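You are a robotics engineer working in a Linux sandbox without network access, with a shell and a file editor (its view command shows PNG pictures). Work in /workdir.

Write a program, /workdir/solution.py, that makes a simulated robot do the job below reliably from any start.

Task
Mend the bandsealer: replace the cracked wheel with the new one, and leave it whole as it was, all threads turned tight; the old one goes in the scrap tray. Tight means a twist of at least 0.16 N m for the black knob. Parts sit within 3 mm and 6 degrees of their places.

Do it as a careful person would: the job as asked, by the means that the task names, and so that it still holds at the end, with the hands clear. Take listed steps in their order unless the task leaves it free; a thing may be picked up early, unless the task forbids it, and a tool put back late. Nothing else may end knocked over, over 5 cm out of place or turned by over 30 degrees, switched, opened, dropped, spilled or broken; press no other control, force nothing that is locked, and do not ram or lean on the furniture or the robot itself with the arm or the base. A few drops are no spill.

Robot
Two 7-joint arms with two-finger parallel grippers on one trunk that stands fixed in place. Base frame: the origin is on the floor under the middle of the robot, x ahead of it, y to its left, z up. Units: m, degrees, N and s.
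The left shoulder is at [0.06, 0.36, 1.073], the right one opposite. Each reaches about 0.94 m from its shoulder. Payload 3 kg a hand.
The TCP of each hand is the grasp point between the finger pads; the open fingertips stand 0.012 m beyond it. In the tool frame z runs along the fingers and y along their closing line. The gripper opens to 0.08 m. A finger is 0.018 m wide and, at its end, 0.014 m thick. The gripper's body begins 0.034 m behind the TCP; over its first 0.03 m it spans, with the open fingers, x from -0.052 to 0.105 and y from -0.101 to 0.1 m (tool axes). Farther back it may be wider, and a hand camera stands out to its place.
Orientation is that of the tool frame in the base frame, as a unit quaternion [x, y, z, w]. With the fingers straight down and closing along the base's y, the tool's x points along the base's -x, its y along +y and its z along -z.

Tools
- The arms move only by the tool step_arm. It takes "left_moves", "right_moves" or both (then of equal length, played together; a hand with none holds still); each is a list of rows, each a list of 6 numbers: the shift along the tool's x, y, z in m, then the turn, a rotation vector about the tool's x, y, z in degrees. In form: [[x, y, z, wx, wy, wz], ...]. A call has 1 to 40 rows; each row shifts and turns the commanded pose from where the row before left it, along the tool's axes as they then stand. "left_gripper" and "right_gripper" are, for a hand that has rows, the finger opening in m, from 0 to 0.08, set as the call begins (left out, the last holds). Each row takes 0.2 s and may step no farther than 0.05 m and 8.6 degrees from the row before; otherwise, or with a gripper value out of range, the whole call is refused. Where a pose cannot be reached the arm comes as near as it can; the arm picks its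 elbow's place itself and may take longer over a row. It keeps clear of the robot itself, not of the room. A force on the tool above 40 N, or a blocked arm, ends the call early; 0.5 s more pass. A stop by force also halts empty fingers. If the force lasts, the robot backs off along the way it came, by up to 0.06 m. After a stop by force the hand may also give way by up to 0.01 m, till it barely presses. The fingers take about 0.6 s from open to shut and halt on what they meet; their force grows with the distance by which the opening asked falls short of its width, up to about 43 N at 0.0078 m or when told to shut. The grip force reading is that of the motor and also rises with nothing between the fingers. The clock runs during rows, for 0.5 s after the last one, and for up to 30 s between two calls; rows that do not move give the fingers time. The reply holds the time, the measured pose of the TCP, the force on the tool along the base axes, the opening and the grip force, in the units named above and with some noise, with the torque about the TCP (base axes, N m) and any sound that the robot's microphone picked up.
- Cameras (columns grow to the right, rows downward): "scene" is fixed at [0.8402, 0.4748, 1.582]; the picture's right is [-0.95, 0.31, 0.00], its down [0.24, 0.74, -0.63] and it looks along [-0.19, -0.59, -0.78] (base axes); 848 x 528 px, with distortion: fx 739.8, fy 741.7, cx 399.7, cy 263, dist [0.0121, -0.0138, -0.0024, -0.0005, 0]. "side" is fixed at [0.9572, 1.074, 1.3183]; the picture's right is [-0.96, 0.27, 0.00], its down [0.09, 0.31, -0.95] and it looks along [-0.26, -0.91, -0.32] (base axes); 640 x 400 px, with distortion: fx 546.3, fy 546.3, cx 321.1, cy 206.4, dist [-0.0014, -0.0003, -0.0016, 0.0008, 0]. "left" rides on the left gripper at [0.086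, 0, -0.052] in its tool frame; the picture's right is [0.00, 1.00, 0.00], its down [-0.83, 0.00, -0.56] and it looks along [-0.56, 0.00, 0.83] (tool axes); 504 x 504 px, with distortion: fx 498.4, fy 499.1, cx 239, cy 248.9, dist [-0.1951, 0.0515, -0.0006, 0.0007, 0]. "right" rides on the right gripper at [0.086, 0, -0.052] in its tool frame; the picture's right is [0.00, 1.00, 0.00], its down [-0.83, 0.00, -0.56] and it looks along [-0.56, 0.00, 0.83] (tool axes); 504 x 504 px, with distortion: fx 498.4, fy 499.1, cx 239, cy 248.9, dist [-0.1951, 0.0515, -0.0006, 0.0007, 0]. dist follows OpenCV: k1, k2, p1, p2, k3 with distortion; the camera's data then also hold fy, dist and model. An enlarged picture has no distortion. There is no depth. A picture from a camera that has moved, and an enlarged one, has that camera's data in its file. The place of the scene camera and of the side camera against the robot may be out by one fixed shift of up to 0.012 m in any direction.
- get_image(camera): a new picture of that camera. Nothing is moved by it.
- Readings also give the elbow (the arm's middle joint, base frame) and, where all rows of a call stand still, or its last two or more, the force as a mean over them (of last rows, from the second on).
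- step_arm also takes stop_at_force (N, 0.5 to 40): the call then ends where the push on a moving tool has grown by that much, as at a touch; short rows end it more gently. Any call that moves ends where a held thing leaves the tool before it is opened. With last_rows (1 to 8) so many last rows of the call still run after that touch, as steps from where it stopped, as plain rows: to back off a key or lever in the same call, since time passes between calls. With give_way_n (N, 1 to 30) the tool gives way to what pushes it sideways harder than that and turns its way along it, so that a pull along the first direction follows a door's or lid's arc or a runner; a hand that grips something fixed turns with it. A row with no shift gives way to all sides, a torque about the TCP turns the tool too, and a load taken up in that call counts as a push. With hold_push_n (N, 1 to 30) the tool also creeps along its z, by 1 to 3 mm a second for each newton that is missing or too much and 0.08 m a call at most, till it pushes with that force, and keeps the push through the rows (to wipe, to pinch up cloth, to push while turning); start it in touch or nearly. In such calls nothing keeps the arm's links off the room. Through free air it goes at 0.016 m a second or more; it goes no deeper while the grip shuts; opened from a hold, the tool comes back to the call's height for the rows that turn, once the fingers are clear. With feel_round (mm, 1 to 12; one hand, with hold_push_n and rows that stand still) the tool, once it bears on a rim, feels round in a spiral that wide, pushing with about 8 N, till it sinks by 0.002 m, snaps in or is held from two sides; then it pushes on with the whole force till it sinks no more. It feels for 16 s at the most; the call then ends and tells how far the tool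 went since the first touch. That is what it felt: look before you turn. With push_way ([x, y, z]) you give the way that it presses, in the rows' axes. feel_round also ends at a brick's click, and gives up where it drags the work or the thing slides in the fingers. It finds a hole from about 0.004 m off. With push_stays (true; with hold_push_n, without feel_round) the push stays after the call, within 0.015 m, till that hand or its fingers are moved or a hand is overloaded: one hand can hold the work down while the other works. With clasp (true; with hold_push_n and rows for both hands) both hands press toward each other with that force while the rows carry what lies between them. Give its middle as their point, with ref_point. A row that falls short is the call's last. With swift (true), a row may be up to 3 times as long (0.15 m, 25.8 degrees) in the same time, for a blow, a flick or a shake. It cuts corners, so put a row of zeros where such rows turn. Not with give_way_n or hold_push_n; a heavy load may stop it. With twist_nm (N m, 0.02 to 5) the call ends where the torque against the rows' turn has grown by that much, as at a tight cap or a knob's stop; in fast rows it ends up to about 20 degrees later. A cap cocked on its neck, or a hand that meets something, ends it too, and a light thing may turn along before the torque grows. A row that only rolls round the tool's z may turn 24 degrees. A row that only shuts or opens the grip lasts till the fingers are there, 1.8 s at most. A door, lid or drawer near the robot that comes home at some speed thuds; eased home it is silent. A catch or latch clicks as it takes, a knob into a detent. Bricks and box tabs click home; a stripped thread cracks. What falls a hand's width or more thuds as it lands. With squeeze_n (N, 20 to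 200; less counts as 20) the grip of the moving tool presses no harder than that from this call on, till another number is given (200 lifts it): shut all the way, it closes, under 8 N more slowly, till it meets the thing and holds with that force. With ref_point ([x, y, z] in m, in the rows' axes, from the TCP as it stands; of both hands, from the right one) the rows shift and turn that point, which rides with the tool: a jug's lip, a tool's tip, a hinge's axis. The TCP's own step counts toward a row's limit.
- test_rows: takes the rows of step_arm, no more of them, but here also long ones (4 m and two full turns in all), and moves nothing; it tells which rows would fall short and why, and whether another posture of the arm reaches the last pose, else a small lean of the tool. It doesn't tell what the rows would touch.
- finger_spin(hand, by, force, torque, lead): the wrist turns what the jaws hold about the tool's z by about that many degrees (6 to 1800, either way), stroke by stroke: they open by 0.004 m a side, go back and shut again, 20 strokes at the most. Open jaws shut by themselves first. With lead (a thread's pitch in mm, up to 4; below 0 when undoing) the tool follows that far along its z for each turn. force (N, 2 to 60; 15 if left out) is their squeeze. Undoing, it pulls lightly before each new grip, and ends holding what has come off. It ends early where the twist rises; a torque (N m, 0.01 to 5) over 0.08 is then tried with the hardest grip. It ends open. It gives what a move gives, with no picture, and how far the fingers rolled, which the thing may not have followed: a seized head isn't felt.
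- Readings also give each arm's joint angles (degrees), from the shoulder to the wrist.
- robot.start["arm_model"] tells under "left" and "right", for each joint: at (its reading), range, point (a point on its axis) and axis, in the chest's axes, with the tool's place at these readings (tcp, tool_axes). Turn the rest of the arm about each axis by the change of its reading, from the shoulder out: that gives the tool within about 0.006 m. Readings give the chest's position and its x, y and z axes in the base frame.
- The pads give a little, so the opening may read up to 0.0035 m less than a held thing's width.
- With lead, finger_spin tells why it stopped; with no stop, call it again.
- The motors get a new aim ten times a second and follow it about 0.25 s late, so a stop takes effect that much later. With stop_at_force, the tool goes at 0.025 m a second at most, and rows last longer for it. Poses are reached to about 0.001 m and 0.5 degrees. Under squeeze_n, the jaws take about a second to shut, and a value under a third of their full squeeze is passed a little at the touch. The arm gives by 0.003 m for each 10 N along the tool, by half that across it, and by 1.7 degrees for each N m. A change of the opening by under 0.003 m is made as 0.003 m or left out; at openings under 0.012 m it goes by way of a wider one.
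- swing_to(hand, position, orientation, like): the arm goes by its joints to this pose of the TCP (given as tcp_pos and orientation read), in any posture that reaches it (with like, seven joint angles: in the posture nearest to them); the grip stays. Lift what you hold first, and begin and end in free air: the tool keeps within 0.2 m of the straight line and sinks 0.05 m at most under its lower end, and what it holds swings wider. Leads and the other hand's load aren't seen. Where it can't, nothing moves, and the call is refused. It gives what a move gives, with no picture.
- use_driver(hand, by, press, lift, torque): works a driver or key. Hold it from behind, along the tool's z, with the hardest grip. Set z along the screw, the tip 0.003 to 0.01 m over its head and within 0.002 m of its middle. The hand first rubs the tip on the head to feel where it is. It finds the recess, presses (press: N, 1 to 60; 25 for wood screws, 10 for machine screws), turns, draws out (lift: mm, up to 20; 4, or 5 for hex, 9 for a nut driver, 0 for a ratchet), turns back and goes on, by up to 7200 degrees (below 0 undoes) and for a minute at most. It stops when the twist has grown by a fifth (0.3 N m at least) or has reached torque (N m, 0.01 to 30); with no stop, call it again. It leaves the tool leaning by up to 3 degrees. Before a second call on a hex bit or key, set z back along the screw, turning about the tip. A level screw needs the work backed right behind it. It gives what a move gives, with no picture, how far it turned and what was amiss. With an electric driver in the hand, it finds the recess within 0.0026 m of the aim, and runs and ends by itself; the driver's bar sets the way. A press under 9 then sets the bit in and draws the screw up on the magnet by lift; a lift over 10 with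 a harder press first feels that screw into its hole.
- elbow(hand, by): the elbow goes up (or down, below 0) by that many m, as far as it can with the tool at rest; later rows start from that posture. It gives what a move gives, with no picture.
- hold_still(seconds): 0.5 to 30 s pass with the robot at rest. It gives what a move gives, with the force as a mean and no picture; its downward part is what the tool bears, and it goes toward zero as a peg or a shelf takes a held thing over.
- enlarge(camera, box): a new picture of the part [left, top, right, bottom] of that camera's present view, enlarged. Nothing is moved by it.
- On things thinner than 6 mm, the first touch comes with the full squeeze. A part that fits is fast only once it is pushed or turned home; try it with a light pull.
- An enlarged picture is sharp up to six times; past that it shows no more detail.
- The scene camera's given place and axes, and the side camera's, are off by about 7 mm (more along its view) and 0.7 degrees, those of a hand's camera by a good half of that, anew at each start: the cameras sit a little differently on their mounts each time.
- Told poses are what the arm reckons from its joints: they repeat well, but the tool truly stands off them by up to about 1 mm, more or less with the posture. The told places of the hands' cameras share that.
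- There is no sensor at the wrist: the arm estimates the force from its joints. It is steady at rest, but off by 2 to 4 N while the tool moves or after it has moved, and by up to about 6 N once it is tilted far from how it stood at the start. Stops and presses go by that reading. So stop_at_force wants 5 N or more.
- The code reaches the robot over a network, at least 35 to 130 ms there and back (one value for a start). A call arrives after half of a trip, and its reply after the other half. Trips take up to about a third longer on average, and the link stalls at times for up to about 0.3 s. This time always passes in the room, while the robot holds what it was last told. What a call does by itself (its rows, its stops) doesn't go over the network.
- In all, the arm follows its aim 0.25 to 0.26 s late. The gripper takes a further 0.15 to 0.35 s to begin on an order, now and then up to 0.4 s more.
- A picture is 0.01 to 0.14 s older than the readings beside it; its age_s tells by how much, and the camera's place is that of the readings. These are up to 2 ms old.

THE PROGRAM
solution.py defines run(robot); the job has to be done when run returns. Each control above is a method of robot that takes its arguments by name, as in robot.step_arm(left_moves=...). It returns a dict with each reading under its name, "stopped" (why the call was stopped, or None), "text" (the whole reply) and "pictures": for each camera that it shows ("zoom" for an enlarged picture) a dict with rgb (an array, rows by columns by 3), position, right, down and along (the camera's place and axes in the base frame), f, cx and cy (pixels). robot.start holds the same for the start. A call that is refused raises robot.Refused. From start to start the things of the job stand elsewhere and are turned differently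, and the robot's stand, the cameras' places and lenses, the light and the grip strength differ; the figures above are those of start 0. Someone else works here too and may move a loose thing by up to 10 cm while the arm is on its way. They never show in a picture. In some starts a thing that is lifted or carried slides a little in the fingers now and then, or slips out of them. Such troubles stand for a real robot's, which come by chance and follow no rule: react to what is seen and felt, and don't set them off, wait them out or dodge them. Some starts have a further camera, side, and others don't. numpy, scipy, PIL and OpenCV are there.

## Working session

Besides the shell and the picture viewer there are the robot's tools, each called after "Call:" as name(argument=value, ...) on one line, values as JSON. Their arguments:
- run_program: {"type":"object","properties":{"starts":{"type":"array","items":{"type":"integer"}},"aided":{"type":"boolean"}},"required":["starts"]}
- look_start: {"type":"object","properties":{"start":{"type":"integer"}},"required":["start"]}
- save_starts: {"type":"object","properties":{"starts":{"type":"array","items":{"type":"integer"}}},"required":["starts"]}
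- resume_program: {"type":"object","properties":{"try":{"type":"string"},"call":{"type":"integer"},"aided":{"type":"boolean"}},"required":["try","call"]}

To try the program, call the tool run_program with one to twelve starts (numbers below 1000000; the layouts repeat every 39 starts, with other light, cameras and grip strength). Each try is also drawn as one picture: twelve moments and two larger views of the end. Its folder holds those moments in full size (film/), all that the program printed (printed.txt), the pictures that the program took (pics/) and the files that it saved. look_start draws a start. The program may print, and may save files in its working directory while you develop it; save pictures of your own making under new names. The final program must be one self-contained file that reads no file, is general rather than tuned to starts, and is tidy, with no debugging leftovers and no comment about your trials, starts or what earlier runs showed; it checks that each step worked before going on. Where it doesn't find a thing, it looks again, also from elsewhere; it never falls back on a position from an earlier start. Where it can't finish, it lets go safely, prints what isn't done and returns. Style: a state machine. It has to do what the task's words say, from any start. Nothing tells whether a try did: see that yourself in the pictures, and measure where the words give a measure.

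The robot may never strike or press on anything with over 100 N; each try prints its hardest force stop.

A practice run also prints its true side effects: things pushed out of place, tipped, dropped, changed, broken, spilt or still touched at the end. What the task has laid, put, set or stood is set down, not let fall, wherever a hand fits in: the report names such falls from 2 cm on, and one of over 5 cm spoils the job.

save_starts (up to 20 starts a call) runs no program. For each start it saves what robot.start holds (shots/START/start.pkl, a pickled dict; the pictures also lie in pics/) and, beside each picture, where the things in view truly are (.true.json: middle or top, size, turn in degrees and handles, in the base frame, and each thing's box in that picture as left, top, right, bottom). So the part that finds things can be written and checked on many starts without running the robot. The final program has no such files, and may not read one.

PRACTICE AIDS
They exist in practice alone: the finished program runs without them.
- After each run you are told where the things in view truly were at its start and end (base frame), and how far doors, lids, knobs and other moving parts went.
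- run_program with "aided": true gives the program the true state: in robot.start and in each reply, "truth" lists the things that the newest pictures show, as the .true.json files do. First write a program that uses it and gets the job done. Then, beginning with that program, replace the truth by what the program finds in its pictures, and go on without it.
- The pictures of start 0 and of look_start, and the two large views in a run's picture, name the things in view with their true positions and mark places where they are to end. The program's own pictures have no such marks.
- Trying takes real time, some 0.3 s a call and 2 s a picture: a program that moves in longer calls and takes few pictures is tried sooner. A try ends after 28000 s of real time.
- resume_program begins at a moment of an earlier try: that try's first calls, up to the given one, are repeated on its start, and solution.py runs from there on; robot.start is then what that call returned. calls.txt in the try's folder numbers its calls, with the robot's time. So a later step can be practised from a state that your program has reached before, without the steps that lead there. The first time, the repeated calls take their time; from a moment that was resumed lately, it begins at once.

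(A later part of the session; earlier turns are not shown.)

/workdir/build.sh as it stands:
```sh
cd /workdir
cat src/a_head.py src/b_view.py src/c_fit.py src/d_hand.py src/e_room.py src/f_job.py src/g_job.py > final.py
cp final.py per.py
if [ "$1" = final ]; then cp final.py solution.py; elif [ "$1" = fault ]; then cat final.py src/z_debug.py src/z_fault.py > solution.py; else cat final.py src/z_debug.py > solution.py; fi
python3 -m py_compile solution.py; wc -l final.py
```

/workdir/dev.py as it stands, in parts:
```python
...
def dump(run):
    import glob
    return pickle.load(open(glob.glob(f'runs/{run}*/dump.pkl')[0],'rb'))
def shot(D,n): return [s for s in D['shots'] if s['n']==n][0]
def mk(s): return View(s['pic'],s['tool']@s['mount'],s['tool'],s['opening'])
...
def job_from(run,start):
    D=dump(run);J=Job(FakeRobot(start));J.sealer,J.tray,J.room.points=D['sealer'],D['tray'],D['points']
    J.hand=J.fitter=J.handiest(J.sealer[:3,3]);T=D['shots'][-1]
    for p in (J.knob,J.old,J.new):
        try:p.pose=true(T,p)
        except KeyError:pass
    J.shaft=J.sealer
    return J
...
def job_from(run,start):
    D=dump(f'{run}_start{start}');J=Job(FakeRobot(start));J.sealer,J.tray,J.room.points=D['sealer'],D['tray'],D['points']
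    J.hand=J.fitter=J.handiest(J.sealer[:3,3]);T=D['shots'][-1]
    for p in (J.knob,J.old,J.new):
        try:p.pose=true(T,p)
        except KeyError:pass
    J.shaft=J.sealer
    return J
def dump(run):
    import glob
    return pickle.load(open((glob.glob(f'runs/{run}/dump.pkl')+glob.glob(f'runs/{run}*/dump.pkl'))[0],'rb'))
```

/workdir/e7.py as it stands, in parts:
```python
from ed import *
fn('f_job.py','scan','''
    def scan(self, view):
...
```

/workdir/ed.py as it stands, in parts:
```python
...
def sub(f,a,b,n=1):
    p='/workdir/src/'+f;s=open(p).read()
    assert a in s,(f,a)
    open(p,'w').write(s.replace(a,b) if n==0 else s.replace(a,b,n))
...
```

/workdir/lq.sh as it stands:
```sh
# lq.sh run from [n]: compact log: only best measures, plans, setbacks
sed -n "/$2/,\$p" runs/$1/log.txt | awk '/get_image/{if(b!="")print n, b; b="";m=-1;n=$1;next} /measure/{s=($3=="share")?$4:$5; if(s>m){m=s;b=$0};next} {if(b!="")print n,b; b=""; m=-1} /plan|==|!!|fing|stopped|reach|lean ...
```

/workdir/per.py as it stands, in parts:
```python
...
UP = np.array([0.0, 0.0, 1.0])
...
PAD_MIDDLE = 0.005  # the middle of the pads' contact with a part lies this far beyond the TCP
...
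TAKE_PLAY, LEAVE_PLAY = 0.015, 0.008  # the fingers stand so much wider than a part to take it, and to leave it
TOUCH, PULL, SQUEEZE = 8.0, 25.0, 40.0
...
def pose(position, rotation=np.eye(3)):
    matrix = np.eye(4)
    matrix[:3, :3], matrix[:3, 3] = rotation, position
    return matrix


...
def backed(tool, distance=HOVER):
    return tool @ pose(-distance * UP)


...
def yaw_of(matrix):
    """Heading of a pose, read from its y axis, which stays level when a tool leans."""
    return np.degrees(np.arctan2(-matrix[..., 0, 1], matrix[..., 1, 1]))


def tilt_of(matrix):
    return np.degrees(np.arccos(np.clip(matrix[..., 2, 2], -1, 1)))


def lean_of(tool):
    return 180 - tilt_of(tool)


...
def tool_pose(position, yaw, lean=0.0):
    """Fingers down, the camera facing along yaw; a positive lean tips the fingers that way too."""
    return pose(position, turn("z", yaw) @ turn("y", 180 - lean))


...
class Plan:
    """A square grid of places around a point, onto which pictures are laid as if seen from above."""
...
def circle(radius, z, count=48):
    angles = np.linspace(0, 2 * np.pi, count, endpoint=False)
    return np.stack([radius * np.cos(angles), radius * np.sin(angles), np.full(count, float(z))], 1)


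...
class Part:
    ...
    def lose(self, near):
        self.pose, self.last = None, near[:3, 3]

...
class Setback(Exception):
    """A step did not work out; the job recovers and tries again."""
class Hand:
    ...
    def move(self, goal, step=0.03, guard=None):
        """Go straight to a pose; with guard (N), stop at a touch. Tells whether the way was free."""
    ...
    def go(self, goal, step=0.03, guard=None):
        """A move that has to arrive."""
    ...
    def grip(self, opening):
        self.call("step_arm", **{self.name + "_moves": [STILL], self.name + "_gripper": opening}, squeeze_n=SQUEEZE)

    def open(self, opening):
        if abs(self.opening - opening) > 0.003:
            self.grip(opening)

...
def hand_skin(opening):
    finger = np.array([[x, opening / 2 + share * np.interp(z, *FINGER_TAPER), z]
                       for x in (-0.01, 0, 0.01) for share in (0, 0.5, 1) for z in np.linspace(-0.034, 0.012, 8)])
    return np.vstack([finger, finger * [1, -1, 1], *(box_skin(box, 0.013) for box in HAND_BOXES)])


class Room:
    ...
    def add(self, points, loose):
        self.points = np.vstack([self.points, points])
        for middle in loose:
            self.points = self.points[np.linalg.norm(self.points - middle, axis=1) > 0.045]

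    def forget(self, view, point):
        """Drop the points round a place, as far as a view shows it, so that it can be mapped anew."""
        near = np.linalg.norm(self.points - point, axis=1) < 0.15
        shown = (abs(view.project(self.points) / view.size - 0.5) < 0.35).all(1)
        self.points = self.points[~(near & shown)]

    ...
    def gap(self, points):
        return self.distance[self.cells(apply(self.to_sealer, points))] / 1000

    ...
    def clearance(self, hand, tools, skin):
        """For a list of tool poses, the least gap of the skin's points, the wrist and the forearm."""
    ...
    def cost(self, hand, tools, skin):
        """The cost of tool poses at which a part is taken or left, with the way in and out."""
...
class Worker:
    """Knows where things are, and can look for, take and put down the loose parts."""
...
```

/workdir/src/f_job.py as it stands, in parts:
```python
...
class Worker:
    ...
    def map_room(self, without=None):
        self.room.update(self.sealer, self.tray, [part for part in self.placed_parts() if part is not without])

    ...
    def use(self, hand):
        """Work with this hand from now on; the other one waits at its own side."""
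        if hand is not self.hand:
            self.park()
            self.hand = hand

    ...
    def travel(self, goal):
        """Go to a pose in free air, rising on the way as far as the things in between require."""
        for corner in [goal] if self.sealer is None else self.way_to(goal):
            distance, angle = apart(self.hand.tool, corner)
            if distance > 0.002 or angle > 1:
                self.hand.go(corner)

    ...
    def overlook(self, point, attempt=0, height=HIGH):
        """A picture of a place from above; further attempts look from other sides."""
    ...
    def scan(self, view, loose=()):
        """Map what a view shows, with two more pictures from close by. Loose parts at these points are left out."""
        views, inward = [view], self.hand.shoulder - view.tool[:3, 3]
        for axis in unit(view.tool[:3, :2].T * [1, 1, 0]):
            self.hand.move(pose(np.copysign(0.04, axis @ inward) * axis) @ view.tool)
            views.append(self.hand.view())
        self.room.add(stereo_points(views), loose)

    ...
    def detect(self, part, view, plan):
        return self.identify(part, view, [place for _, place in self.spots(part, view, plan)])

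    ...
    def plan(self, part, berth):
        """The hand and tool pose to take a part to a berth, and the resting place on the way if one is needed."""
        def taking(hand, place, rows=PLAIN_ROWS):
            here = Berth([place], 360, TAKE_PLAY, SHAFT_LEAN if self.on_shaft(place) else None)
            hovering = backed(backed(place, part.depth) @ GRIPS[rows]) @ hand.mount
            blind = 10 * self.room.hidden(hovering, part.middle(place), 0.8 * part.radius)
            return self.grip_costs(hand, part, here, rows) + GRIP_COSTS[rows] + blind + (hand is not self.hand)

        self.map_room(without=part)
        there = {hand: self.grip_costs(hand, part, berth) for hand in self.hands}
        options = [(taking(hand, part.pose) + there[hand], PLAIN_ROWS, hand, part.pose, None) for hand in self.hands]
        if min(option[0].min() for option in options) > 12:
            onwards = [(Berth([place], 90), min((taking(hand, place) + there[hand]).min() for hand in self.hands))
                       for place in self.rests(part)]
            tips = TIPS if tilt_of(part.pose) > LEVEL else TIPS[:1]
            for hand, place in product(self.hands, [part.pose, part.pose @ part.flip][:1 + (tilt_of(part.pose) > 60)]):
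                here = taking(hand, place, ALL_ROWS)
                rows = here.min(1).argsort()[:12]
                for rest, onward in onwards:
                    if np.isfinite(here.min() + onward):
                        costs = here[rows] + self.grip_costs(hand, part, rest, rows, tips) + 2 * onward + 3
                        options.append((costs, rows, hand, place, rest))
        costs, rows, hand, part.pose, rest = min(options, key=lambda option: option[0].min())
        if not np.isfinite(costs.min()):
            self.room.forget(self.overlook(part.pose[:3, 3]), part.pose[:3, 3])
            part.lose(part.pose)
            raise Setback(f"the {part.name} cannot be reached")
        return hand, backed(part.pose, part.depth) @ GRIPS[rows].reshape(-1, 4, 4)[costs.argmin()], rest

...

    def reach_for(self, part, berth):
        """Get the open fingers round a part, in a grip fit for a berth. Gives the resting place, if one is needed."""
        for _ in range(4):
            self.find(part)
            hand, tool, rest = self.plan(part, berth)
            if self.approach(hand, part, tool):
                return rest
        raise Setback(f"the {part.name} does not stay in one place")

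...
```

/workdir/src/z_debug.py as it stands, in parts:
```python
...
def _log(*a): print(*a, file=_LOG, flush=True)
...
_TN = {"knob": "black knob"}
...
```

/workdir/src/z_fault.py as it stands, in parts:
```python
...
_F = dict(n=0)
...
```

```bash
cd /workdir && python3 - <<'E'
from ed import *
sub('f_job.py','''        if not np.isfinite(costs.min()):
            self.room.forget(self.overlook(part.pose[:3, 3]), part.pose[:3, 3])
''','''        if not np.isfinite(costs.min()):
            if tilt_of(part.pose) > 75:
                self.draw_clear(part)
            self.room.forget(self.overlook(part.pose[:3, 3]), part.pose[:3, 3])
''')
sub('f_job.py','''    def reach_for(self, part, berth):''','''    def draw_clear(self, part):
        """Take a part that lies on its rim by its faces, and set it a little off what it has rolled against."""
        middle, axis = part.middle(part.pose), np.degrees(np.arctan2(part.pose[1, 2], part.pose[0, 2]))
        tools = np.array([backed(tool_pose(middle + part.radius / 2 * UP, axis + side, lean), PAD_MIDDLE)
                          for side in (90, -90) for lean in range(-50, 51, 10)])
        shifts = np.vstack([circle(distance, 0, 16) for distance in (0.02, 0.04)])
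        floor = middle + shifts[:, None] + circle(0.8 * part.radius, -part.radius - 0.004, 8)
        shift = shifts[np.argmax(self.room.gap(middle + shifts) * (self.room.gap(floor).max(1) == 0))]
        skin = hand_skin(part.height + TAKE_PLAY)
        costs = {hand: self.room.cost(hand, tools, skin) + self.room.cost(hand, pose(shift) @ tools, skin)
                 for hand in self.hands}
        hand = min(costs, key=lambda hand: costs[hand].min())
        if np.isfinite(costs[hand].min()):
            tool = tools[costs[hand].argmin()]
            part.lose(part.pose)
            self.use(hand)
            hand.open(part.height + TAKE_PLAY)
            self.travel(backed(tool))
            hand.go(tool, 0.005, TOUCH)
            hand.grip(0.0)
            for corner in (0.004 * UP, shift + 0.004 * UP, shift):
                hand.move(pose(corner) @ tool, 0.004, TOUCH)
            hand.open(part.height + LEAVE_PLAY)
            hand.go(backed(hand.tool), 0.015)

    def reach_for(self, part, berth):''')
E
grep -n "cannot be reached" -B8 -A3 src/f_job.py
```

```text
276-                        costs = here[rows] + self.grip_costs(hand, part, rest, rows, tips) + 2 * onward + 3
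277-                        options.append((costs, rows, hand, place, rest))
278-        costs, rows, hand, part.pose, rest = min(options, key=lambda option: option[0].min())
279-        if not np.isfinite(costs.min()):
280-            if tilt_of(part.pose) > 75:
281-                self.draw_clear(part)
282-            self.room.forget(self.overlook(part.pose[:3, 3]), part.pose[:3, 3])
283-            part.lose(part.pose)
284:            raise Setback(f"the {part.name} cannot be reached")
285-        return hand, backed(part.pose, part.depth) @ GRIPS[rows].reshape(-1, 4, 4)[costs.argmin()], rest
286-
287-    # Handling.
```

```bash
cd /workdir && python3 - <<'E'
from ed import *
sub('f_job.py','''            if tilt_of(part.pose) > 75:
                self.draw_clear(part)
            self.room.forget(self.overlook(part.pose[:3, 3]), part.pose[:3, 3])
            part.lose(part.pose)
            raise Setback(f"the {part.name} cannot be reached")
''','''            self.seek_access(part)
            raise Setback(f"the {part.name} cannot be reached")
''')
sub('f_job.py','''    # Handling.
''','''    def seek_access(self, part):
        """For a part on which there is no grip: draw it clear if it lies on its rim, and map its place anew."""
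        place, middle = part.pose, part.middle(part.pose)
        part.lose(place)
        if tilt_of(place) > 75:
            self.draw_clear(part, middle, np.degrees(np.arctan2(place[1, 2], place[0, 2])))
        view = self.overlook(middle)
        self.room.forget(view, middle)
        self.scan(view, [middle])

    # Handling.
''')
sub('f_job.py','''    def draw_clear(self, part):
        """Take a part that lies on its rim by its faces, and set it a little off what it has rolled against."""
        middle, axis = part.middle(part.pose), np.degrees(np.arctan2(part.pose[1, 2], part.pose[0, 2]))
''','''    def draw_clear(self, part, middle, axis):
        """Take a part that lies on its rim by its faces, and set it a little off what it has rolled against."""
''')
sub('f_job.py','''            part.lose(part.pose)
            self.use(hand)
''','''            self.use(hand)
''')
E
sh build.sh; export OMP_NUM_THREADS=1; python3 - <<'E'
from dev import *
J=job_from('025',236);D=dump('025_start236');s=shot(D,195);v=mk(s)
F=J.detect(J.new,v,Plan(J.new.pose[:3,3],.3))[0][0]
J.room.add(np.zeros((0,3)),[J.new.middle(F)]);J.new.pose=None;J.map_room()
print(J.new.middle(F),F[:3,2])
h=J.hands[1]
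J.use=lambda h:print(h.name);J.travel=lambda t:print('travel',t[:3,3],yaw_of(t),lean_of(t))
h.open=h.grip=lambda o:print('open',o);h.go=h.move=lambda t,*a:print('go',t[:3,3]*1000,J.room.clearance(h,t[None],hand_skin(.039))*1000)
J.draw_clear(J.new,J.new.middle(F),np.degrees(np.arctan2(F[1,2],F[0,2])))
E
```

```text
1571 final.py
[ 0.57 -0.34  0.76] [0.57 0.82 0.01]
```

```bash
cd /workdir && python3 - <<'E'
from ed import *
sub('f_job.py','''        tools = np.array([backed(tool_pose(middle + part.radius / 2 * UP, axis + side, lean), PAD_MIDDLE)
                          for side in (90, -90) for lean in range(-50, 51, 10)])
''','''        tools = np.array([backed(tool_pose(middle + height * part.radius * UP, axis + side, lean), PAD_MIDDLE)
                          for height in (0.5, 0.8) for side in (90, -90) for lean in range(-50, 51, 5)])
''')
E
sh build.sh; export OMP_NUM_THREADS=1; cat > t42.py <<'E'
from dev import *
J=job_from('025',236);D=dump('025_start236');s=shot(D,195);v=mk(s)
F=J.detect(J.new,v,Plan(J.new.pose[:3,3],.3))[0][0]
J.room.add(np.zeros((0,3)),[J.new.middle(F)]);J.new.pose=None;J.map_room()
print(J.new.middle(F),F[:3,2])
h=J.hands[1]
c0=J.room.cost
def c(hand,tools,skin):
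    r=c0(hand,tools,skin)
    if hand is h: print(np.isfinite(r).sum(),tools[0,:3,3],(J.room.clearance(h,tools,skin)*1000).reshape(4,-1).round().astype(int),sep='\n')
    return r
J.room.cost=c
J.use=lambda h:print(h.name);J.travel=lambda t:print('travel',t[:3,3],yaw_of(t),lean_of(t))
h.open=h.grip=lambda o:print('open',o);h.go=h.move=lambda t,*a:print('go',t[:3,3]*1000,J.room.clearance(h,t[None],hand_skin(.039))*1000)
J.draw_clear(J.new,J.new.middle(F),np.degrees(np.arctan2(F[1,2],F[0,2])))
E
python3 t42.py
```

```text
1571 final.py
[ 0.57 -0.34  0.76] [0.57 0.82 0.01]
11
[ 0.56 -0.33  0.78]
[[ 0  0  0  0  0  0  0  0  0  0  0  0  0  0  0  0  0  0  0  0  0]
 [ 0  0  0  0  0  0  0  0  0  0  0  0  0  0  0  0  0  0  0  0  0]
 [ 0  0  0  0  0  0  0  0  0  0  0  0  0  2 11  6  2  4  0  0  0]
 [ 2  0  0  4  2  6 11  2  0  0  0  0  0  0  0  0  0  0  0  0  0]]
5
[ 0.6  -0.33  0.78]
[[0 0 0 0 0 0 0 0 0 0 0 0 0 0 0 0 0 0 0 0 0]
 [0 0 0 0 0 0 0 0 0 0 0 0 0 0 0 0 0 0 0 0 0]
 [0 0 0 0 0 0 0 0 0 0 0 0 0 0 0 0 2 4 0 0 0]
 [2 0 0 4 2 0 0 0 0 0 0 0 0 0 0 0 0 0 0 0 0]]
right
open 0.039
travel [ 0.6  -0.36  0.84] -35.07154549740563 34.99999999999997
go [ 568.2  -337.71  787.5 ] [4.]
open 0.0
go [ 568.2  -337.71  791.5 ] [4.]
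go [ 608.2  -337.71  791.5 ] [4.]
go [ 608.2  -337.71  787.5 ] [4.]
open 0.032
go [ 482.7 -411.6 1152. ] [193.]
```

```bash
cd /workdir && cat >> src/z_fault.py <<'E'
_plan0 = Worker.plan
def _plan(self, part, berth):
    if tilt_of(part.pose) > 75 and not _F.get("drawn"):
        _F["drawn"] = 1; t = _TR.get(_TN.get(part.name, part.name)); print("FORCE draw", t["centre"], t["tilt"]); _log("FORCE")
        self.map_room(without=part); self.seek_access(part); t = _TR.get(_TN.get(part.name, part.name)); print("  after", t["centre"], t["tilt"])
        raise Setback("forced")
    return _plan0(self, part, berth)
Worker.plan = _plan
E
sh build.sh fault; tail -14 src/z_fault.py | head -4
```

```text
1571 final.py
        self.check_grip()
        return False
    return _step0(self, rows, **options)
Hand.step = _step
```

Call:
run_program(starts=[230,236,241,242,243,245,246,247,248,249,250,251], aided=true)

```text
start 230: the program ran to its end; ended at 573 s after 247 calls; force stops 0; side effects: none; picture: runs/027_start230/film.png
truly, at the start (base frame, m): new wheel middle [0.853, -0.397, 0.752], turned 46.0 degrees; black knob middle [0.56, -0.171, 0.846], turned 180.0 degrees; cracked wheel middle [0.56, -0.171, 0.824], turned -180.0 degrees; band scrap top [0.42, -0.312, 0.744], turned -154.0 degrees; band sealer leaflet middle [0.513, -0.526, 0.873], turned 178.0 degrees; scrap tray middle [0.42, -0.312, 0.755], turned -154.0 degrees
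truly, at the end (base frame, m): new wheel middle [1.056, -0.447, 0.752], turned 46.0 degrees; black knob middle [0.496, -0.249, 0.816], turned 78.0 degrees; cracked wheel middle [0.42, -0.312, 0.756], turned -122.0 degrees; band scrap top [0.42, -0.312, 0.744], turned -154.0 degrees; band sealer leaflet middle [0.513, -0.526, 0.873], turned 178.0 degrees; scrap tray middle [0.42, -0.312, 0.755], turned -154.0 degrees
INJECT new wheel call 122 at [-0.287, 0.223, 0.064]
Could not put the new wheel on the shaft: the new wheel slipped out of the fingers.
Could not put the new wheel on the shaft: the new wheel cannot be reached.
Could not put the new wheel on the shaft: the new wheel cannot be reached.
Could not put the new wheel on the shaft: the new wheel cannot be reached.
Could not put the new wheel on the shaft: the new wheel cannot be reached.
Not done: put the new wheel on the shaft; start the knob on its thread; turn the knob tight; check the work.
{'FIT_NEW': 6} END

start 236: the program ran to its end; ended at 843 s after 296 calls; force stops 0; side effects: none; picture: runs/027_start236/film.png
truly, at the start (base frame, m): new wheel middle [0.813, -0.384, 0.752], turned 31.0 degrees; black knob middle [0.66, -0.171, 0.846], turned 180.0 degrees; cracked wheel middle [0.66, -0.171, 0.824], turned 180.0 degrees; band scrap top [0.481, -0.346, 0.744], turned -148.0 degrees; scrap tray middle [0.481, -0.346, 0.755], turned -148.0 degrees
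truly, at the end (base frame, m): new wheel middle [0.66, -0.172, 0.824], turned 180.0 degrees; black knob middle [0.66, -0.171, 0.846], turned -47.0 degrees; cracked wheel middle [0.479, -0.345, 0.756], turned -116.0 degrees; band scrap top [0.481, -0.346, 0.744], turned -148.0 degrees; scrap tray middle [0.481, -0.346, 0.755], turned -148.0 degrees
INJECT new wheel call 121 at [-0.155, 0.213, 0.022]
Could not put the new wheel on the shaft: the new wheel slipped out of the fingers.
FORCE draw [0.851, -0.316, 0.766] 90
  after [0.866, -0.313, 0.766] 90
Could not put the new wheel on the shaft: forced.
Could not put the new wheel on the shaft: the new wheel slipped out of the fingers.
The new wheel is on, the knob is tight, and the cracked wheel lies in the scrap tray.
{'FIT_NEW': 4} END

start 241: the program ran to its end; ended at 731 s after 242 calls; force stops 0; side effects: none; picture: runs/027_start241/film.png
truly, at the start (base frame, m): new wheel middle [0.902, 0.192, 0.752], turned -62.0 degrees; black knob middle [0.588, 0.134, 0.846], turned -135.0 degrees; cracked wheel middle [0.588, 0.134, 0.824], turned -135.0 degrees; band scrap top [0.548, -0.109, 0.744], turned -117.0 degrees; scrap tray middle [0.548, -0.109, 0.755], turned -117.0 degrees
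truly, at the end (base frame, m): new wheel middle [0.588, 0.134, 0.824], turned 46.0 degrees; black knob middle [0.588, 0.134, 0.846], turned -23.0 degrees; cracked wheel middle [0.546, -0.111, 0.756], turned 74.0 degrees; band scrap top [0.548, -0.11, 0.744], turned -117.0 degrees
Could not put the cracked wheel in the scrap tray: the cracked wheel slipped out of the fingers.
INJECT new wheel call 149 at [-0.173, 0.134, 0.087]
Could not put the new wheel on the shaft: the new wheel slipped out of the fingers.
The new wheel is on, the knob is tight, and the cracked wheel lies in the scrap tray.
{'SCRAP_OLD': 2, 'FIT_NEW': 2} END

start 242: the program ran to its end; ended at 806 s after 279 calls; force stops 0; side effects: none; picture: runs/027_start242/film.png
truly, at the start (base frame, m): new wheel middle [0.839, 0.169, 0.752], turned 145.0 degrees; black knob middle [0.588, 0.134, 0.846], turned -135.0 degrees; cracked wheel middle [0.588, 0.134, 0.824], turned -135.0 degrees; band scrap top [0.471, -0.05, 0.744], turned -116.0 degrees; band sealer leaflet middle [0.767, -0.143, 0.873], turned -138.0 degrees; scrap tray middle [0.471, -0.05, 0.755], turned -116.0 degrees
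truly, at the end (base frame, m): new wheel middle [0.587, 0.134, 0.824], turned -135.0 degrees; black knob middle [0.588, 0.134, 0.846], turned -33.0 degrees; cracked wheel middle [0.472, -0.054, 0.756], turned 153.0 degrees; band scrap top [0.471, -0.051, 0.744], turned -116.0 degrees
Could not pull the cracked wheel off: the cracked wheel slipped out of the fingers.
INJECT new wheel call 148 at [-0.204, 0.145, 0.021]
Could not put the new wheel on the shaft: the new wheel slipped out of the fingers.
FORCE draw [0.898, 0.126, 0.766] 90
  after [0.898, 0.126, 0.766] 90
Could not put the new wheel on the shaft: forced.
The new wheel is on, the knob is tight, and the cracked wheel lies in the scrap tray.
{'PULL_OLD': 2, 'FIT_NEW': 3} END

start 243: the program ran to its end; ended at 840 s after 256 calls; force stops 0; side effects: none; picture: runs/027_start243/film.png
truly, at the start (base frame, m): new wheel middle [0.801, 0.331, 0.752], turned -161.0 degrees; black knob middle [0.552, 0.24, 0.846], turned -135.0 degrees; cracked wheel middle [0.552, 0.24, 0.824], turned -135.0 degrees; band scrap top [0.489, 0.009, 0.744], turned -143.0 degrees; scrap tray middle [0.489, 0.009, 0.755], turned -143.0 degrees
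truly, at the end (base frame, m): new wheel middle [0.552, 0.24, 0.824], turned -45.0 degrees; black knob middle [0.552, 0.24, 0.846], turned 138.0 degrees; cracked wheel middle [0.489, 0.002, 0.756], turned -114.0 degrees; band scrap top [0.488, 0.003, 0.744], turned -143.0 degrees
INJECT knob call 73 at [0.049, 0.06, 0.067]
Could not put the knob aside: the knob slipped out of the fingers.
FORCE draw [0.538, 0.187, 0.82] 90
  after [0.538, 0.187, 0.82] 90
Could not put the knob aside: forced.
Could not put the knob aside: the knob slipped out of the fingers.
The new wheel is on, the knob is tight, and the cracked wheel lies in the scrap tray.
{'PARK_KNOB': 4} END

start 245: the program ran to its end; ended at 572 s after 241 calls; force stops 0; side effects: none; picture: runs/027_start245/film.png
truly, at the start (base frame, m): new wheel middle [0.885, 0.278, 0.752], turned 20.0 degrees; black knob middle [0.623, 0.169, 0.846], turned -135.0 degrees; cracked wheel middle [0.623, 0.169, 0.824], turned -135.0 degrees; band scrap top [0.53, -0.024, 0.744], turned -141.0 degrees; band sealer leaflet middle [0.87, -0.116, 0.873], turned -143.0 degrees; scrap tray middle [0.53, -0.024, 0.755], turned -141.0 degrees
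truly, at the end (base frame, m): new wheel middle [0.982, 0.26, 0.752], turned 141.0 degrees; black knob middle [0.634, 0.068, 0.816], turned -42.0 degrees; cracked wheel middle [0.53, -0.024, 0.756], turned 129.0 degrees; band scrap top [0.53, -0.025, 0.744], turned -141.0 degrees
INJECT new wheel call 113 at [-0.254, 0.1, -0.006]
Could not put the new wheel on the shaft: the new wheel slipped out of the fingers.
Could not put the new wheel on the shaft: the new wheel cannot be reached.
Could not put the new wheel on the shaft: the new wheel cannot be reached.
Could not put the new wheel on the shaft: the new wheel cannot be reached.
Could not put the new wheel on the shaft: the new wheel cannot be reached.
Not done: put the new wheel on the shaft; start the knob on its thread; turn the knob tight; check the work.
{'FIT_NEW': 6} END

start 246: the program ran to its end; ended at 593 s after 226 calls; force stops 0; side effects: none; picture: runs/027_start246/film.png
truly, at the start (base frame, m): new wheel middle [0.8, 0.19, 0.752], turned 44.0 degrees; black knob middle [0.588, 0.134, 0.846], turned -135.0 degrees; cracked wheel middle [0.588, 0.134, 0.824], turned -135.0 degrees; band scrap top [0.481, -0.067, 0.744], turned -127.0 degrees; scrap tray middle [0.481, -0.067, 0.755], turned -127.0 degrees
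truly, at the end (base frame, m): new wheel middle [1.049, 0.213, 0.766], turned -2.0 degrees; black knob middle [0.599, 0.033, 0.816], turned -42.0 degrees; cracked wheel middle [0.482, -0.068, 0.756], turned 143.0 degrees; band scrap top [0.481, -0.067, 0.744], turned -127.0 degrees
INJECT new wheel call 116 at [-0.192, 0.112, 0.073]
Could not put the new wheel on the shaft: the new wheel slipped out of the fingers.
FORCE draw [1.049, 0.213, 0.766] 90
  after [1.049, 0.213, 0.766] 90
Could not put the new wheel on the shaft: forced.
Could not put the new wheel on the shaft: the new wheel cannot be reached.
Could not put the new wheel on the shaft: the new wheel cannot be reached.
Could not put the new wheel on the shaft: the new wheel cannot be reached.
Not done: put the new wheel on the shaft; start the knob on its thread; turn the knob tight; check the work.
{'FIT_NEW': 6} END

start 247: the program ran to its end; ended at 1071 s after 376 calls; force stops 0; side effects: none; picture: runs/027_start247/film.png
truly, at the start (base frame, m): new wheel middle [0.805, 0.312, 0.752], turned -116.0 degrees; black knob middle [0.588, 0.204, 0.846], turned -135.0 degrees; cracked wheel middle [0.588, 0.204, 0.824], turned -135.0 degrees; band scrap top [0.53, 0.017, 0.744], turned -134.0 degrees; scrap tray middle [0.53, 0.017, 0.755], turned -134.0 degrees
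truly, at the end (base frame, m): new wheel middle [0.805, 0.312, 0.752], turned -116.0 degrees; black knob middle [0.472, 0.024, 0.754], turned -62.0 degrees; cracked wheel middle [0.588, 0.204, 0.824], turned -135.0 degrees; band scrap top [0.529, 0.017, 0.744], turned -134.0 degrees
INJECT knob call 77 at [0.065, 0.078, 0.057]
Could not put the knob aside: the knob slipped out of the fingers.
Could not put the knob aside: the knob does not stay in one place.
Could not put the knob aside: the knob does not stay in one place.
Could not put the knob aside: the knob does not stay in one place.
Could not put the knob aside: the knob does not stay in one place.
Not done: put the knob aside; pull the cracked wheel off; put the cracked wheel in the scrap tray; put the new wheel on the shaft; start the knob on its thread; turn the knob tight; check the work.
{'PARK_KNOB': 6} END

start 248: the program ran to its end; ended at 699 s after 213 calls; force stops 0; side effects: none; picture: runs/027_start248/film.png
truly, at the start (base frame, m): new wheel middle [0.667, 0.162, 0.752], turned -74.0 degrees; black knob middle [0.658, 0.063, 0.846], turned -135.0 degrees; cracked wheel middle [0.658, 0.063, 0.824], turned -135.0 degrees; band scrap top [0.552, -0.116, 0.744], turned -105.0 degrees; scrap tray middle [0.552, -0.116, 0.755], turned -105.0 degrees
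truly, at the end (base frame, m): new wheel middle [0.659, 0.063, 0.824], turned -45.0 degrees; black knob middle [0.658, 0.063, 0.846], turned -62.0 degrees; cracked wheel middle [0.552, -0.117, 0.756], turned 165.0 degrees; band scrap top [0.552, -0.116, 0.744], turned -105.0 degrees
INJECT new wheel call 116 at [0.007, -0.01, 0.083]
Could not put the new wheel on the shaft: the new wheel slipped out of the fingers.
The new wheel is on, the knob is tight, and the cracked wheel lies in the scrap tray.
{'FIT_NEW': 2} END

start 249: the program ran to its end; ended at 1094 s after 397 calls; force stops 0; side effects: none; picture: runs/027_start249/film.png
truly, at the start (base frame, m): new wheel middle [0.792, 0.251, 0.752], turned -76.0 degrees; black knob middle [0.552, 0.24, 0.846], turned -135.0 degrees; cracked wheel middle [0.552, 0.24, 0.824], turned -135.0 degrees; band scrap top [0.554, 0.016, 0.744], turned -99.0 degrees; band sealer leaflet middle [0.773, -0.076, 0.873], turned -136.0 degrees; scrap tray middle [0.554, 0.016, 0.755], turned -99.0 degrees
truly, at the end (base frame, m): new wheel middle [0.552, 0.24, 0.824], turned -46.0 degrees; black knob middle [0.552, 0.24, 0.846], turned 37.0 degrees; cracked wheel middle [0.605, -0.078, 0.756], turned 121.0 degrees; band scrap top [0.613, -0.048, 0.744], turned -138.0 degrees
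INJECT cracked wheel call 96 at [0.159, 0.159, -0.005]
Could not put the cracked wheel in the scrap tray: the cracked wheel slipped out of the fingers.
Could not put the cracked wheel in the scrap tray: the tray does not stay in one place.
Could not draw back, look around and free the hand: the knob is not to be seen.
Could not put the cracked wheel in the scrap tray: the tray does not stay in one place.
Could not draw back, look around and free the hand: something is in the cracked wheel's way.
The new wheel is on, the knob is tight, and the cracked wheel lies in the scrap tray.
{'SCRAP_OLD': 4} END

start 250: the program ran to its end; ended at 729 s after 252 calls; force stops 0; side effects: none; picture: runs/027_start250/film.png
truly, at the start (base frame, m): new wheel middle [0.791, 0.314, 0.752], turned 71.0 degrees; black knob middle [0.588, 0.204, 0.846], turned -135.0 degrees; cracked wheel middle [0.588, 0.204, 0.824], turned -135.0 degrees; band scrap top [0.52, 0.014, 0.744], turned -119.0 degrees; scrap tray middle [0.52, 0.014, 0.755], turned -119.0 degrees; band sealer leaflet middle [0.793, -0.067, 0.873], turned -137.0 degrees
truly, at the end (base frame, m): new wheel middle [0.588, 0.205, 0.824], turned 45.0 degrees; black knob middle [0.588, 0.204, 0.846], turned -172.0 degrees; cracked wheel middle [0.519, 0.014, 0.756], turned 150.0 degrees; band scrap top [0.52, 0.014, 0.744], turned -119.0 degrees
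INJECT new wheel call 116 at [0.0, -0.0, 0.077]
Could not put the new wheel on the shaft: the new wheel slipped out of the fingers.
Could not put the new wheel on the shaft: the new wheel slipped out of the fingers.
The new wheel is on, the knob is tight, and the cracked wheel lies in the scrap tray.
{'FIT_NEW': 3} END

start 251: the program ran to its end; ended at 610 s after 166 calls; force stops 0; side effects: none; picture: runs/027_start251/film.png
truly, at the start (base frame, m): new wheel middle [0.806, 0.231, 0.752], turned 142.0 degrees; black knob middle [0.588, 0.204, 0.846], turned -135.0 degrees; cracked wheel middle [0.588, 0.204, 0.824], turned -135.0 degrees; band scrap top [0.495, 0.02, 0.744], turned -109.0 degrees; scrap tray middle [0.495, 0.02, 0.755], turned -109.0 degrees
truly, at the end (base frame, m): new wheel middle [0.588, 0.205, 0.824], turned 135.0 degrees; black knob middle [0.588, 0.204, 0.846], turned -28.0 degrees; cracked wheel middle [0.501, 0.029, 0.756], turned 152.0 degrees; band scrap top [0.496, 0.02, 0.744], turned -109.0 degrees
The new wheel is on, the knob is tight, and the cracked wheel lies in the scrap tray.
{} END
```

```bash
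cd /workdir && sh lq.sh 027_start247 "INJECT" 34 170; echo; sh lq.sh 027_start249 "INJECT" 90 170
```

```text
INJECT
!! setback the knob slipped out of the fingers
== recover cpu 29
== park_knob cpu 29
84  knob share 0.32 d 0.39 tilt 2.0 err [2.1 1.3 25.4] yaw 1.5 tt 0
90  knob share 0.67 d 0.23 tilt 9.0 err [-0.7 1.0 2.8] yaw -1.2 tt 0
   plan knob left yaw(sealer) -1 lean -2 off [4.0 3.0 -3.0] gap 4 strain 0.0 [-0.22 -0.05 -0.076]
100  knob share 0.31 d 0.20 tilt 65.8 err [-37.5 -25.0 -30.4] yaw -3.1 tt 0
106  knob share 0.70 d 0.43 tilt 0.5 err [4.0 2.6 -7.1] yaw 0.2 tt 0
112  knob share 0.56 d 0.24 tilt 8.5 err [0.3 0.7 0.6] yaw 0.0 tt 0
   plan knob left yaw(sealer) 10 lean -2 off [3.0 4.0 -3.0] gap 4 strain 0.0 [-0.22 -0.05 -0.076]
122  knob share 0.40 d 0.18 tilt 84.7 err [-28.9 -21.7 -21.4] yaw -2.6 tt 0
128  knob share 0.68 d 0.43 tilt 0.7 err [3.9 2.0 -6.5] yaw 0.8 tt 0
134  knob share 0.56 d 0.24 tilt 6.6 err [0.6 1.6 -0.6] yaw 0.2 tt 0
   plan knob left yaw(sealer) 0 lean 4 off [0.0 0.0 -3.0] gap 2 strain 0.0 None
144  knob share 0.26 d 0.12 tilt 3.5 err [3.2 3.6 7.9] yaw -0.6 tt 0
150  knob share 0.69 d 0.43 tilt 0.7 err [3.3 1.9 -7.9] yaw 0.6 tt 0
156  knob share 0.53 d 0.24 tilt 1.9 err [0.3 1.0 1.4] yaw 0.6 tt 0
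   plan knob left yaw(sealer) 11 lean 0 off [4.0 5.0 -3.0] gap 4 strain 0.0 [-0.22 -0.05 -0.076]
166  knob share 0.43 d 0.18 tilt 85.6 err [-27.2 -20.3 -18.6] yaw -13.8 tt 0
!! setback the knob does not stay in one place
== recover cpu 145
== park_knob cpu 146
174  knob share 0.66 d 0.43 tilt 0.6 err [2.6 2.0 -5.3] yaw 0.5 tt 0
180  knob share 0.57 d 0.24 tilt 7.4 err [0.1 0.8 0.7] yaw 0.8 tt 0
   plan knob right yaw(sealer) -179 lean -26 off [6.0 5.0 -3.0] gap 4 strain 0.0 [0.064 0.078 -0.01]
   fit finger_outline share 0.67 at [378.5 -26.5 1169.1 85.9 148.8 18.6]
   fit finger_outline share 0.67 at [462.1 4.8 891.4 -67.6 -165.7 -13.0]
195  knob share 0.47 d 0.14 tilt 16.3 err [-2.8 -0.8 8.2] yaw 4.6 tt 0
   plan knob right yaw(sealer) -45 lean -44 off [-16.0 3.0 -2.0] gap 2 strain 0.2 [0.056 -0.004 -0.01]
   fit finger_outline share 0.67 at [445.7 25.3 908.4 -124.0 122.8 -11.7]
201  knob share 0.44 d 0.16 tilt 8.2 err [-1.5 0.6 0.3] yaw -0.3 tt 0
   plan knob right yaw(sealer) 180 lean -12 off [5.0 4.0 1.0] gap 4 strain 0.0 [0.064 0.078 -0.01]
   fit finger_outline share 0.67 at [436.1 -17.2 883.2 67.1 157.8 32.5]

INJECT
!! setback the cracked wheel slipped out of the fingers
== recover cpu 33
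104  knob share 0.55 d 0.18 tilt 0.4 err [-0.2 0.5 1.3] yaw -0.5 tt 0
== scrap_old cpu 36
106  cracked wheel share 0.68 d 0.43 tilt 0.1 err [-1.7 1.0 1.1] yaw -0.1 tt 0
112  cracked wheel share 0.65 d 0.24 tilt 0.2 err [-0.0 0.7 -1.6] yaw -0.3 tt 0
   plan cracked wheel left yaw(sealer) 130 lean 0 off [0.0 0.0 -2.0] gap 4 strain 0.1 None
120  cracked wheel share 0.65 d 0.14 tilt 0.6 err [0.2 0.5 -0.2] yaw -0.1 tt 0
123  cracked wheel share 0.65 d 0.10 tilt 0.7 err [0.5 0.5 0.2] yaw 0.3 tt 0
124 step l 1 gripper=0.0  t 407.6 [0.5648 -0.0137 0.7662] yaw -4.9 lean 0.2 w 0.0537 E [0.2319 0.1441 1.248]  
130  cracked wheel share 0.73 d 0.10 tilt 0.9 err [0.3 0.2 0.6] yaw -0.5 tt 0
133  cracked wheel share 0.75 d 0.10 tilt 0.6 err [0.6 0.1 -0.0] yaw 0.4 tt 0
136  cracked wheel share 0.72 d 0.10 tilt 0.5 err [-0.2 0.0 0.5] yaw -0.2 tt 0
139  cracked wheel share 0.75 d 0.10 tilt 0.6 err [0.9 -0.2 0.2] yaw -0.2 tt 0
!! setback the tray does not stay in one place
== recover cpu 57
142  cracked wheel share 0.75 d 0.10 tilt 0.6 err [0.2 0.5 0.4] yaw -0.3 tt 0
147  knob share 0.00 d 0.17 tilt 0.1 err [3.7 1.7 14.2] yaw 12.2 tt 0
149  knob share 0.32 d 0.43 tilt 89.2 err [77.1 98.1 62.8] yaw -18.3 tt 0
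157  knob share 0.05 d 0.22 tilt 92.6 err [129.4 146.2 -14.6] yaw -8.1 tt 0
162  knob share 0.36 d 0.43 tilt 84.9 err [75.4 159.4 25.0] yaw 3.0 tt 0
169  knob share 0.08 d 0.22 tilt 113.4 err [114.3 190.8 -12.1] yaw 19.7 tt 0
172  knob share 0.41 d 0.55 tilt 34.0 err [273.0 28.6 -26.2] yaw -13.8 tt 0
179  knob share 0.00 d 0.33 tilt 46.8 err [304.9 -16.2 -66.0] yaw -12.1 tt 0
182  knob share 0.27 d 0.56 tilt 85.3 err [329.5 303.5 -80.4] yaw 15.4 tt 0
185  knob share 0.39 d 0.62 tilt 43.5 err [196.5 -372.9 -71.3] yaw -18.9 tt 0
192  knob share 0.02 d 0.26 tilt 85.3 err [179.8 -369.4 -37.0] yaw -18.6 tt 0
195  knob share 0.54 d 0.41 tilt 88.0 err [95.4 122.8 78.7] yaw -11.0 tt 0
202  knob share 0.03 d 0.34 tilt 38.1 err [285.1 184.4 -91.1] yaw -5.0 tt 0
204  knob share 0.07 d 0.20 tilt 73.3 err [170.7 160.4 8.2] yaw 12.7 tt 0
207  knob share 0.38 d 0.61 tilt 89.1 err [208.2 408.9 -50.3] yaw -19.7 tt 0
214  knob share 0.02 d 0.45 tilt 121.2 err [264.2 477.5 -69.9] yaw 11.9 tt 0
216  knob share 0.01 d 0.36 tilt 64.3 err [155.5 370.1 -32.6] yaw 4.3 tt 0
220  knob share 0.30 d 0.56 tilt 87.9 err [147.2 -227.0 -132.2] yaw -15.7 tt 0
227  knob share 0.03 d 0.34 tilt 61.7 err [133.9 -390.2 -112.8] yaw -15.6 tt 0
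230  knob share 0.28 d 0.73 tilt 68.4 err [513.3 356.8 -59.8] yaw -8.9 tt 0
241 elbo l 0 by=0.1 t 679.7 [0.4518 0.3422 1.1013] yaw 169.8 lean 9.7 w 0.0537 E [-0.045 0.4369 1.3731]  ['left hand out of reach approached as far as the arm can: row 1'
244  knob share 0.44 d 0.62 tilt 42.3 err [-485.4 245.1 -71.4] yaw -14.3 tt 0
251  knob share 0.00 d 0.42 tilt 42.3 err [-485.4 245.1 -71.4] yaw -14.3 tt 0
255 elbo l 0 by=0.1 t 710.0 [0.2796 0.12 1.0445] yaw -49.9 lean 4.4 w 0.0537 E [-0.0239 0.447 1.376]  ['left hand out of reach approached as far as the arm can: row 1']
259  knob share 0.57 d 0.42 tilt 53.4 err [-99.1 37.0 26.3] yaw -6.4 tt 0
266  knob share 0.01 d 0.24 tilt 68.0 err [-94.2 -70.3 -55.9] yaw -19.7 tt 0
!! setback the knob is not to be seen
== scrap_old cpu 219
270  cracked wheel share 0.75 d 0.10 tilt 0.5 err [0.2 -0.3 0.3] yaw -0.1 tt 0
273  cracked wheel share 0.71 d 0.10 tilt 0.8 err [0.6 0.2 0.3] yaw 0.0 tt 0
276  cracked wheel share 0.75 d 0.10 tilt 0.6 err [0.3 -0.5 0.2] yaw -0.1 tt 0
279  cracked wheel share 0.72 d 0.10 tilt 0.7 err [0.4 0.3 0.1] yaw -0.2 tt 1
!! setback the tray does not stay in one place
== recover cpu 228
282  cracked wheel share 0.72 d 0.10 tilt 0.7 err [1.0 -0.2 0.2] yaw -0.3 tt 1
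288  cracked wheel share 0.76 d 0.10 tilt 0.7 err [0.5 -0.4 0.8] yaw 0.3 tt 0
290 step l 7 g8 t 771.9 [0.5605 0.1386 0.8611] yaw -84.0 lean 0.5 w 0.0537 E [0.2251 0.2879 1.345] STOP 2 (left hand): touch
!! setback something is in the cracked wheel's way
== scrap_old cpu 232
294  cracked wheel share 0.75 d 0.10 tilt 1.0 err [0.3 -0.2 0.7] yaw -0.2 tt 0
297  cracked wheel share 0.73 d 0.10 tilt 0.7 err [0.2 -0.0 0.8] yaw 0.2 tt 0
301 step l 12 g8 t 787.5 [0.6043 -0.0791 0.7663] yaw -48.2 lean 0.4 w 0.0537 E [0.2868 0.1691 1.2089] STOP 7 (left hand): touch
304  cracked wheel share 0.72 d 0.14 tilt 0.7 err [0.1 0.6 0.1] yaw -0.1 tt 0
== fit_new cpu 237
   plan new wheel left yaw(sealer) 80 lean 0 off [0.0 0.0 -2.0] gap 22 strain 0.1 None
310  new wheel share 0.99 d 0.14 tilt 0.7 err [-0.7 0.1 -0.1] yaw 0.3 tt 0
313  new wheel share 0.97 d 0.10 tilt 0.6 err [-0.2 -0.1 0.3] yaw 0.3 tt 0
314 step l 1 gripper=0.0  t 808.2 [0.7912 0.2513 0.7624] yaw -55.2 lean 0.0 w 0.0516 E [0.3681 0.306 1.168]  
319  new wheel share 0.93 d 0.10 tilt 0.8 err [0.4 -0.1 0.5] yaw 0.1 tt 0
329  new wheel share 0.87 d 0.14 tilt 0.6 err [0.7 -0.2 0.1] yaw 0.5 tt 0
== start_knob cpu 242
333  knob share 0.55 d 0.40 tilt 1.0 err [-1.2 -1.8 3.1] yaw -0.3 tt 0
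339  knob share 0.44 d 0.18 tilt 0.5 err [-0.2 0.2 1.3] yaw -0.2 tt 0
   plan knob left yaw(sealer) -1 lean 0 off [0.0 -0.0 -3.0] gap 16 strain 0.0 None
348  knob share 0.55 d 0.14 tilt 0.1 err [1.1 0.8 0.8] yaw -0.3 tt 0
351  knob share 0.32 d 0.10 tilt 0.4 err [1.1 0.5 0.8] yaw -0.1 tt 0
352 step l 1 gripper=0.0  t 880.8 [0.5542 0.1699 0.8239] yaw -135.8 lean 0.1 w 0.0288 E [0.2458 0.3029 1.3359]  
358  knob share 0.96 d 0.10 tilt 0.4 err [-0.0 0.5 0.8] yaw -0.1 tt 0
363 step l 6 g8 t 897.5 [0.5518 0.2403 0.862] yaw -44.6 lean 0.1 w 0.0288 E [0.2089 0.318 1.3601] STOP 6 (left hand): touch
364 fing l 0 by=360 force=25 lead=1.25 torque=0.35 t 918.2 [0.5524 0.2399 0.8611] yaw 135.4 lean 0.2 w 0.045 E [0.229 0.4 1.3499]  ['fingers rolled: 360.0' 'strokes: 3']
== tighten cpu 266
369  knob share 0.65 d 0.12 tilt 0.2 err [-0.0 0.2 0.6] yaw 0.3 tt 0
371 fing l 0 by=720 force=25 lead=1.25 torque=0.35 t 974.8 [0.5522 0.2397 0.8602] yaw 134.5 lean 0.4 w 0.0447 E [0.2311 0.4079 1.347]  ['fingers rolled: 720.0' 'strokes: 
376  knob share 0.64 d 0.12 tilt 0.3 err [-0.3 0.4 1.2] yaw 0.3 tt 0
378 fing l 0 by=720 force=25 lead=1.25 torque=0.35 t 1030.7 [0.5524 0.2395 0.8558] yaw 134.2 lean 0.2 w 0.0441 E [0.236 0.4191 1.3421]  ['fingers rolled: 720.0' 'strokes:
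383  knob share 0.54 d 0.12 tilt 0.1 err [-0.2 0.3 0.5] yaw -0.3 tt 0
385 fing l 0 by=720 force=25 lead=1.25 torque=0.35 t 1071.4 [0.5522 0.2395 0.8546] yaw -167.9 lean 0.5 w 0.0435 E [0.2331 0.4001 1.347] the twist at the wrist rose to the
389  knob share 0.61 d 0.12 tilt 0.2 err [-0.0 0.3 1.4] yaw -0.6 tt 0
== check cpu 272
393  cracked wheel share 0.74 d 0.43 tilt 0.1 err [-1.3 1.0 0.2] yaw -0.6 tt 0
```

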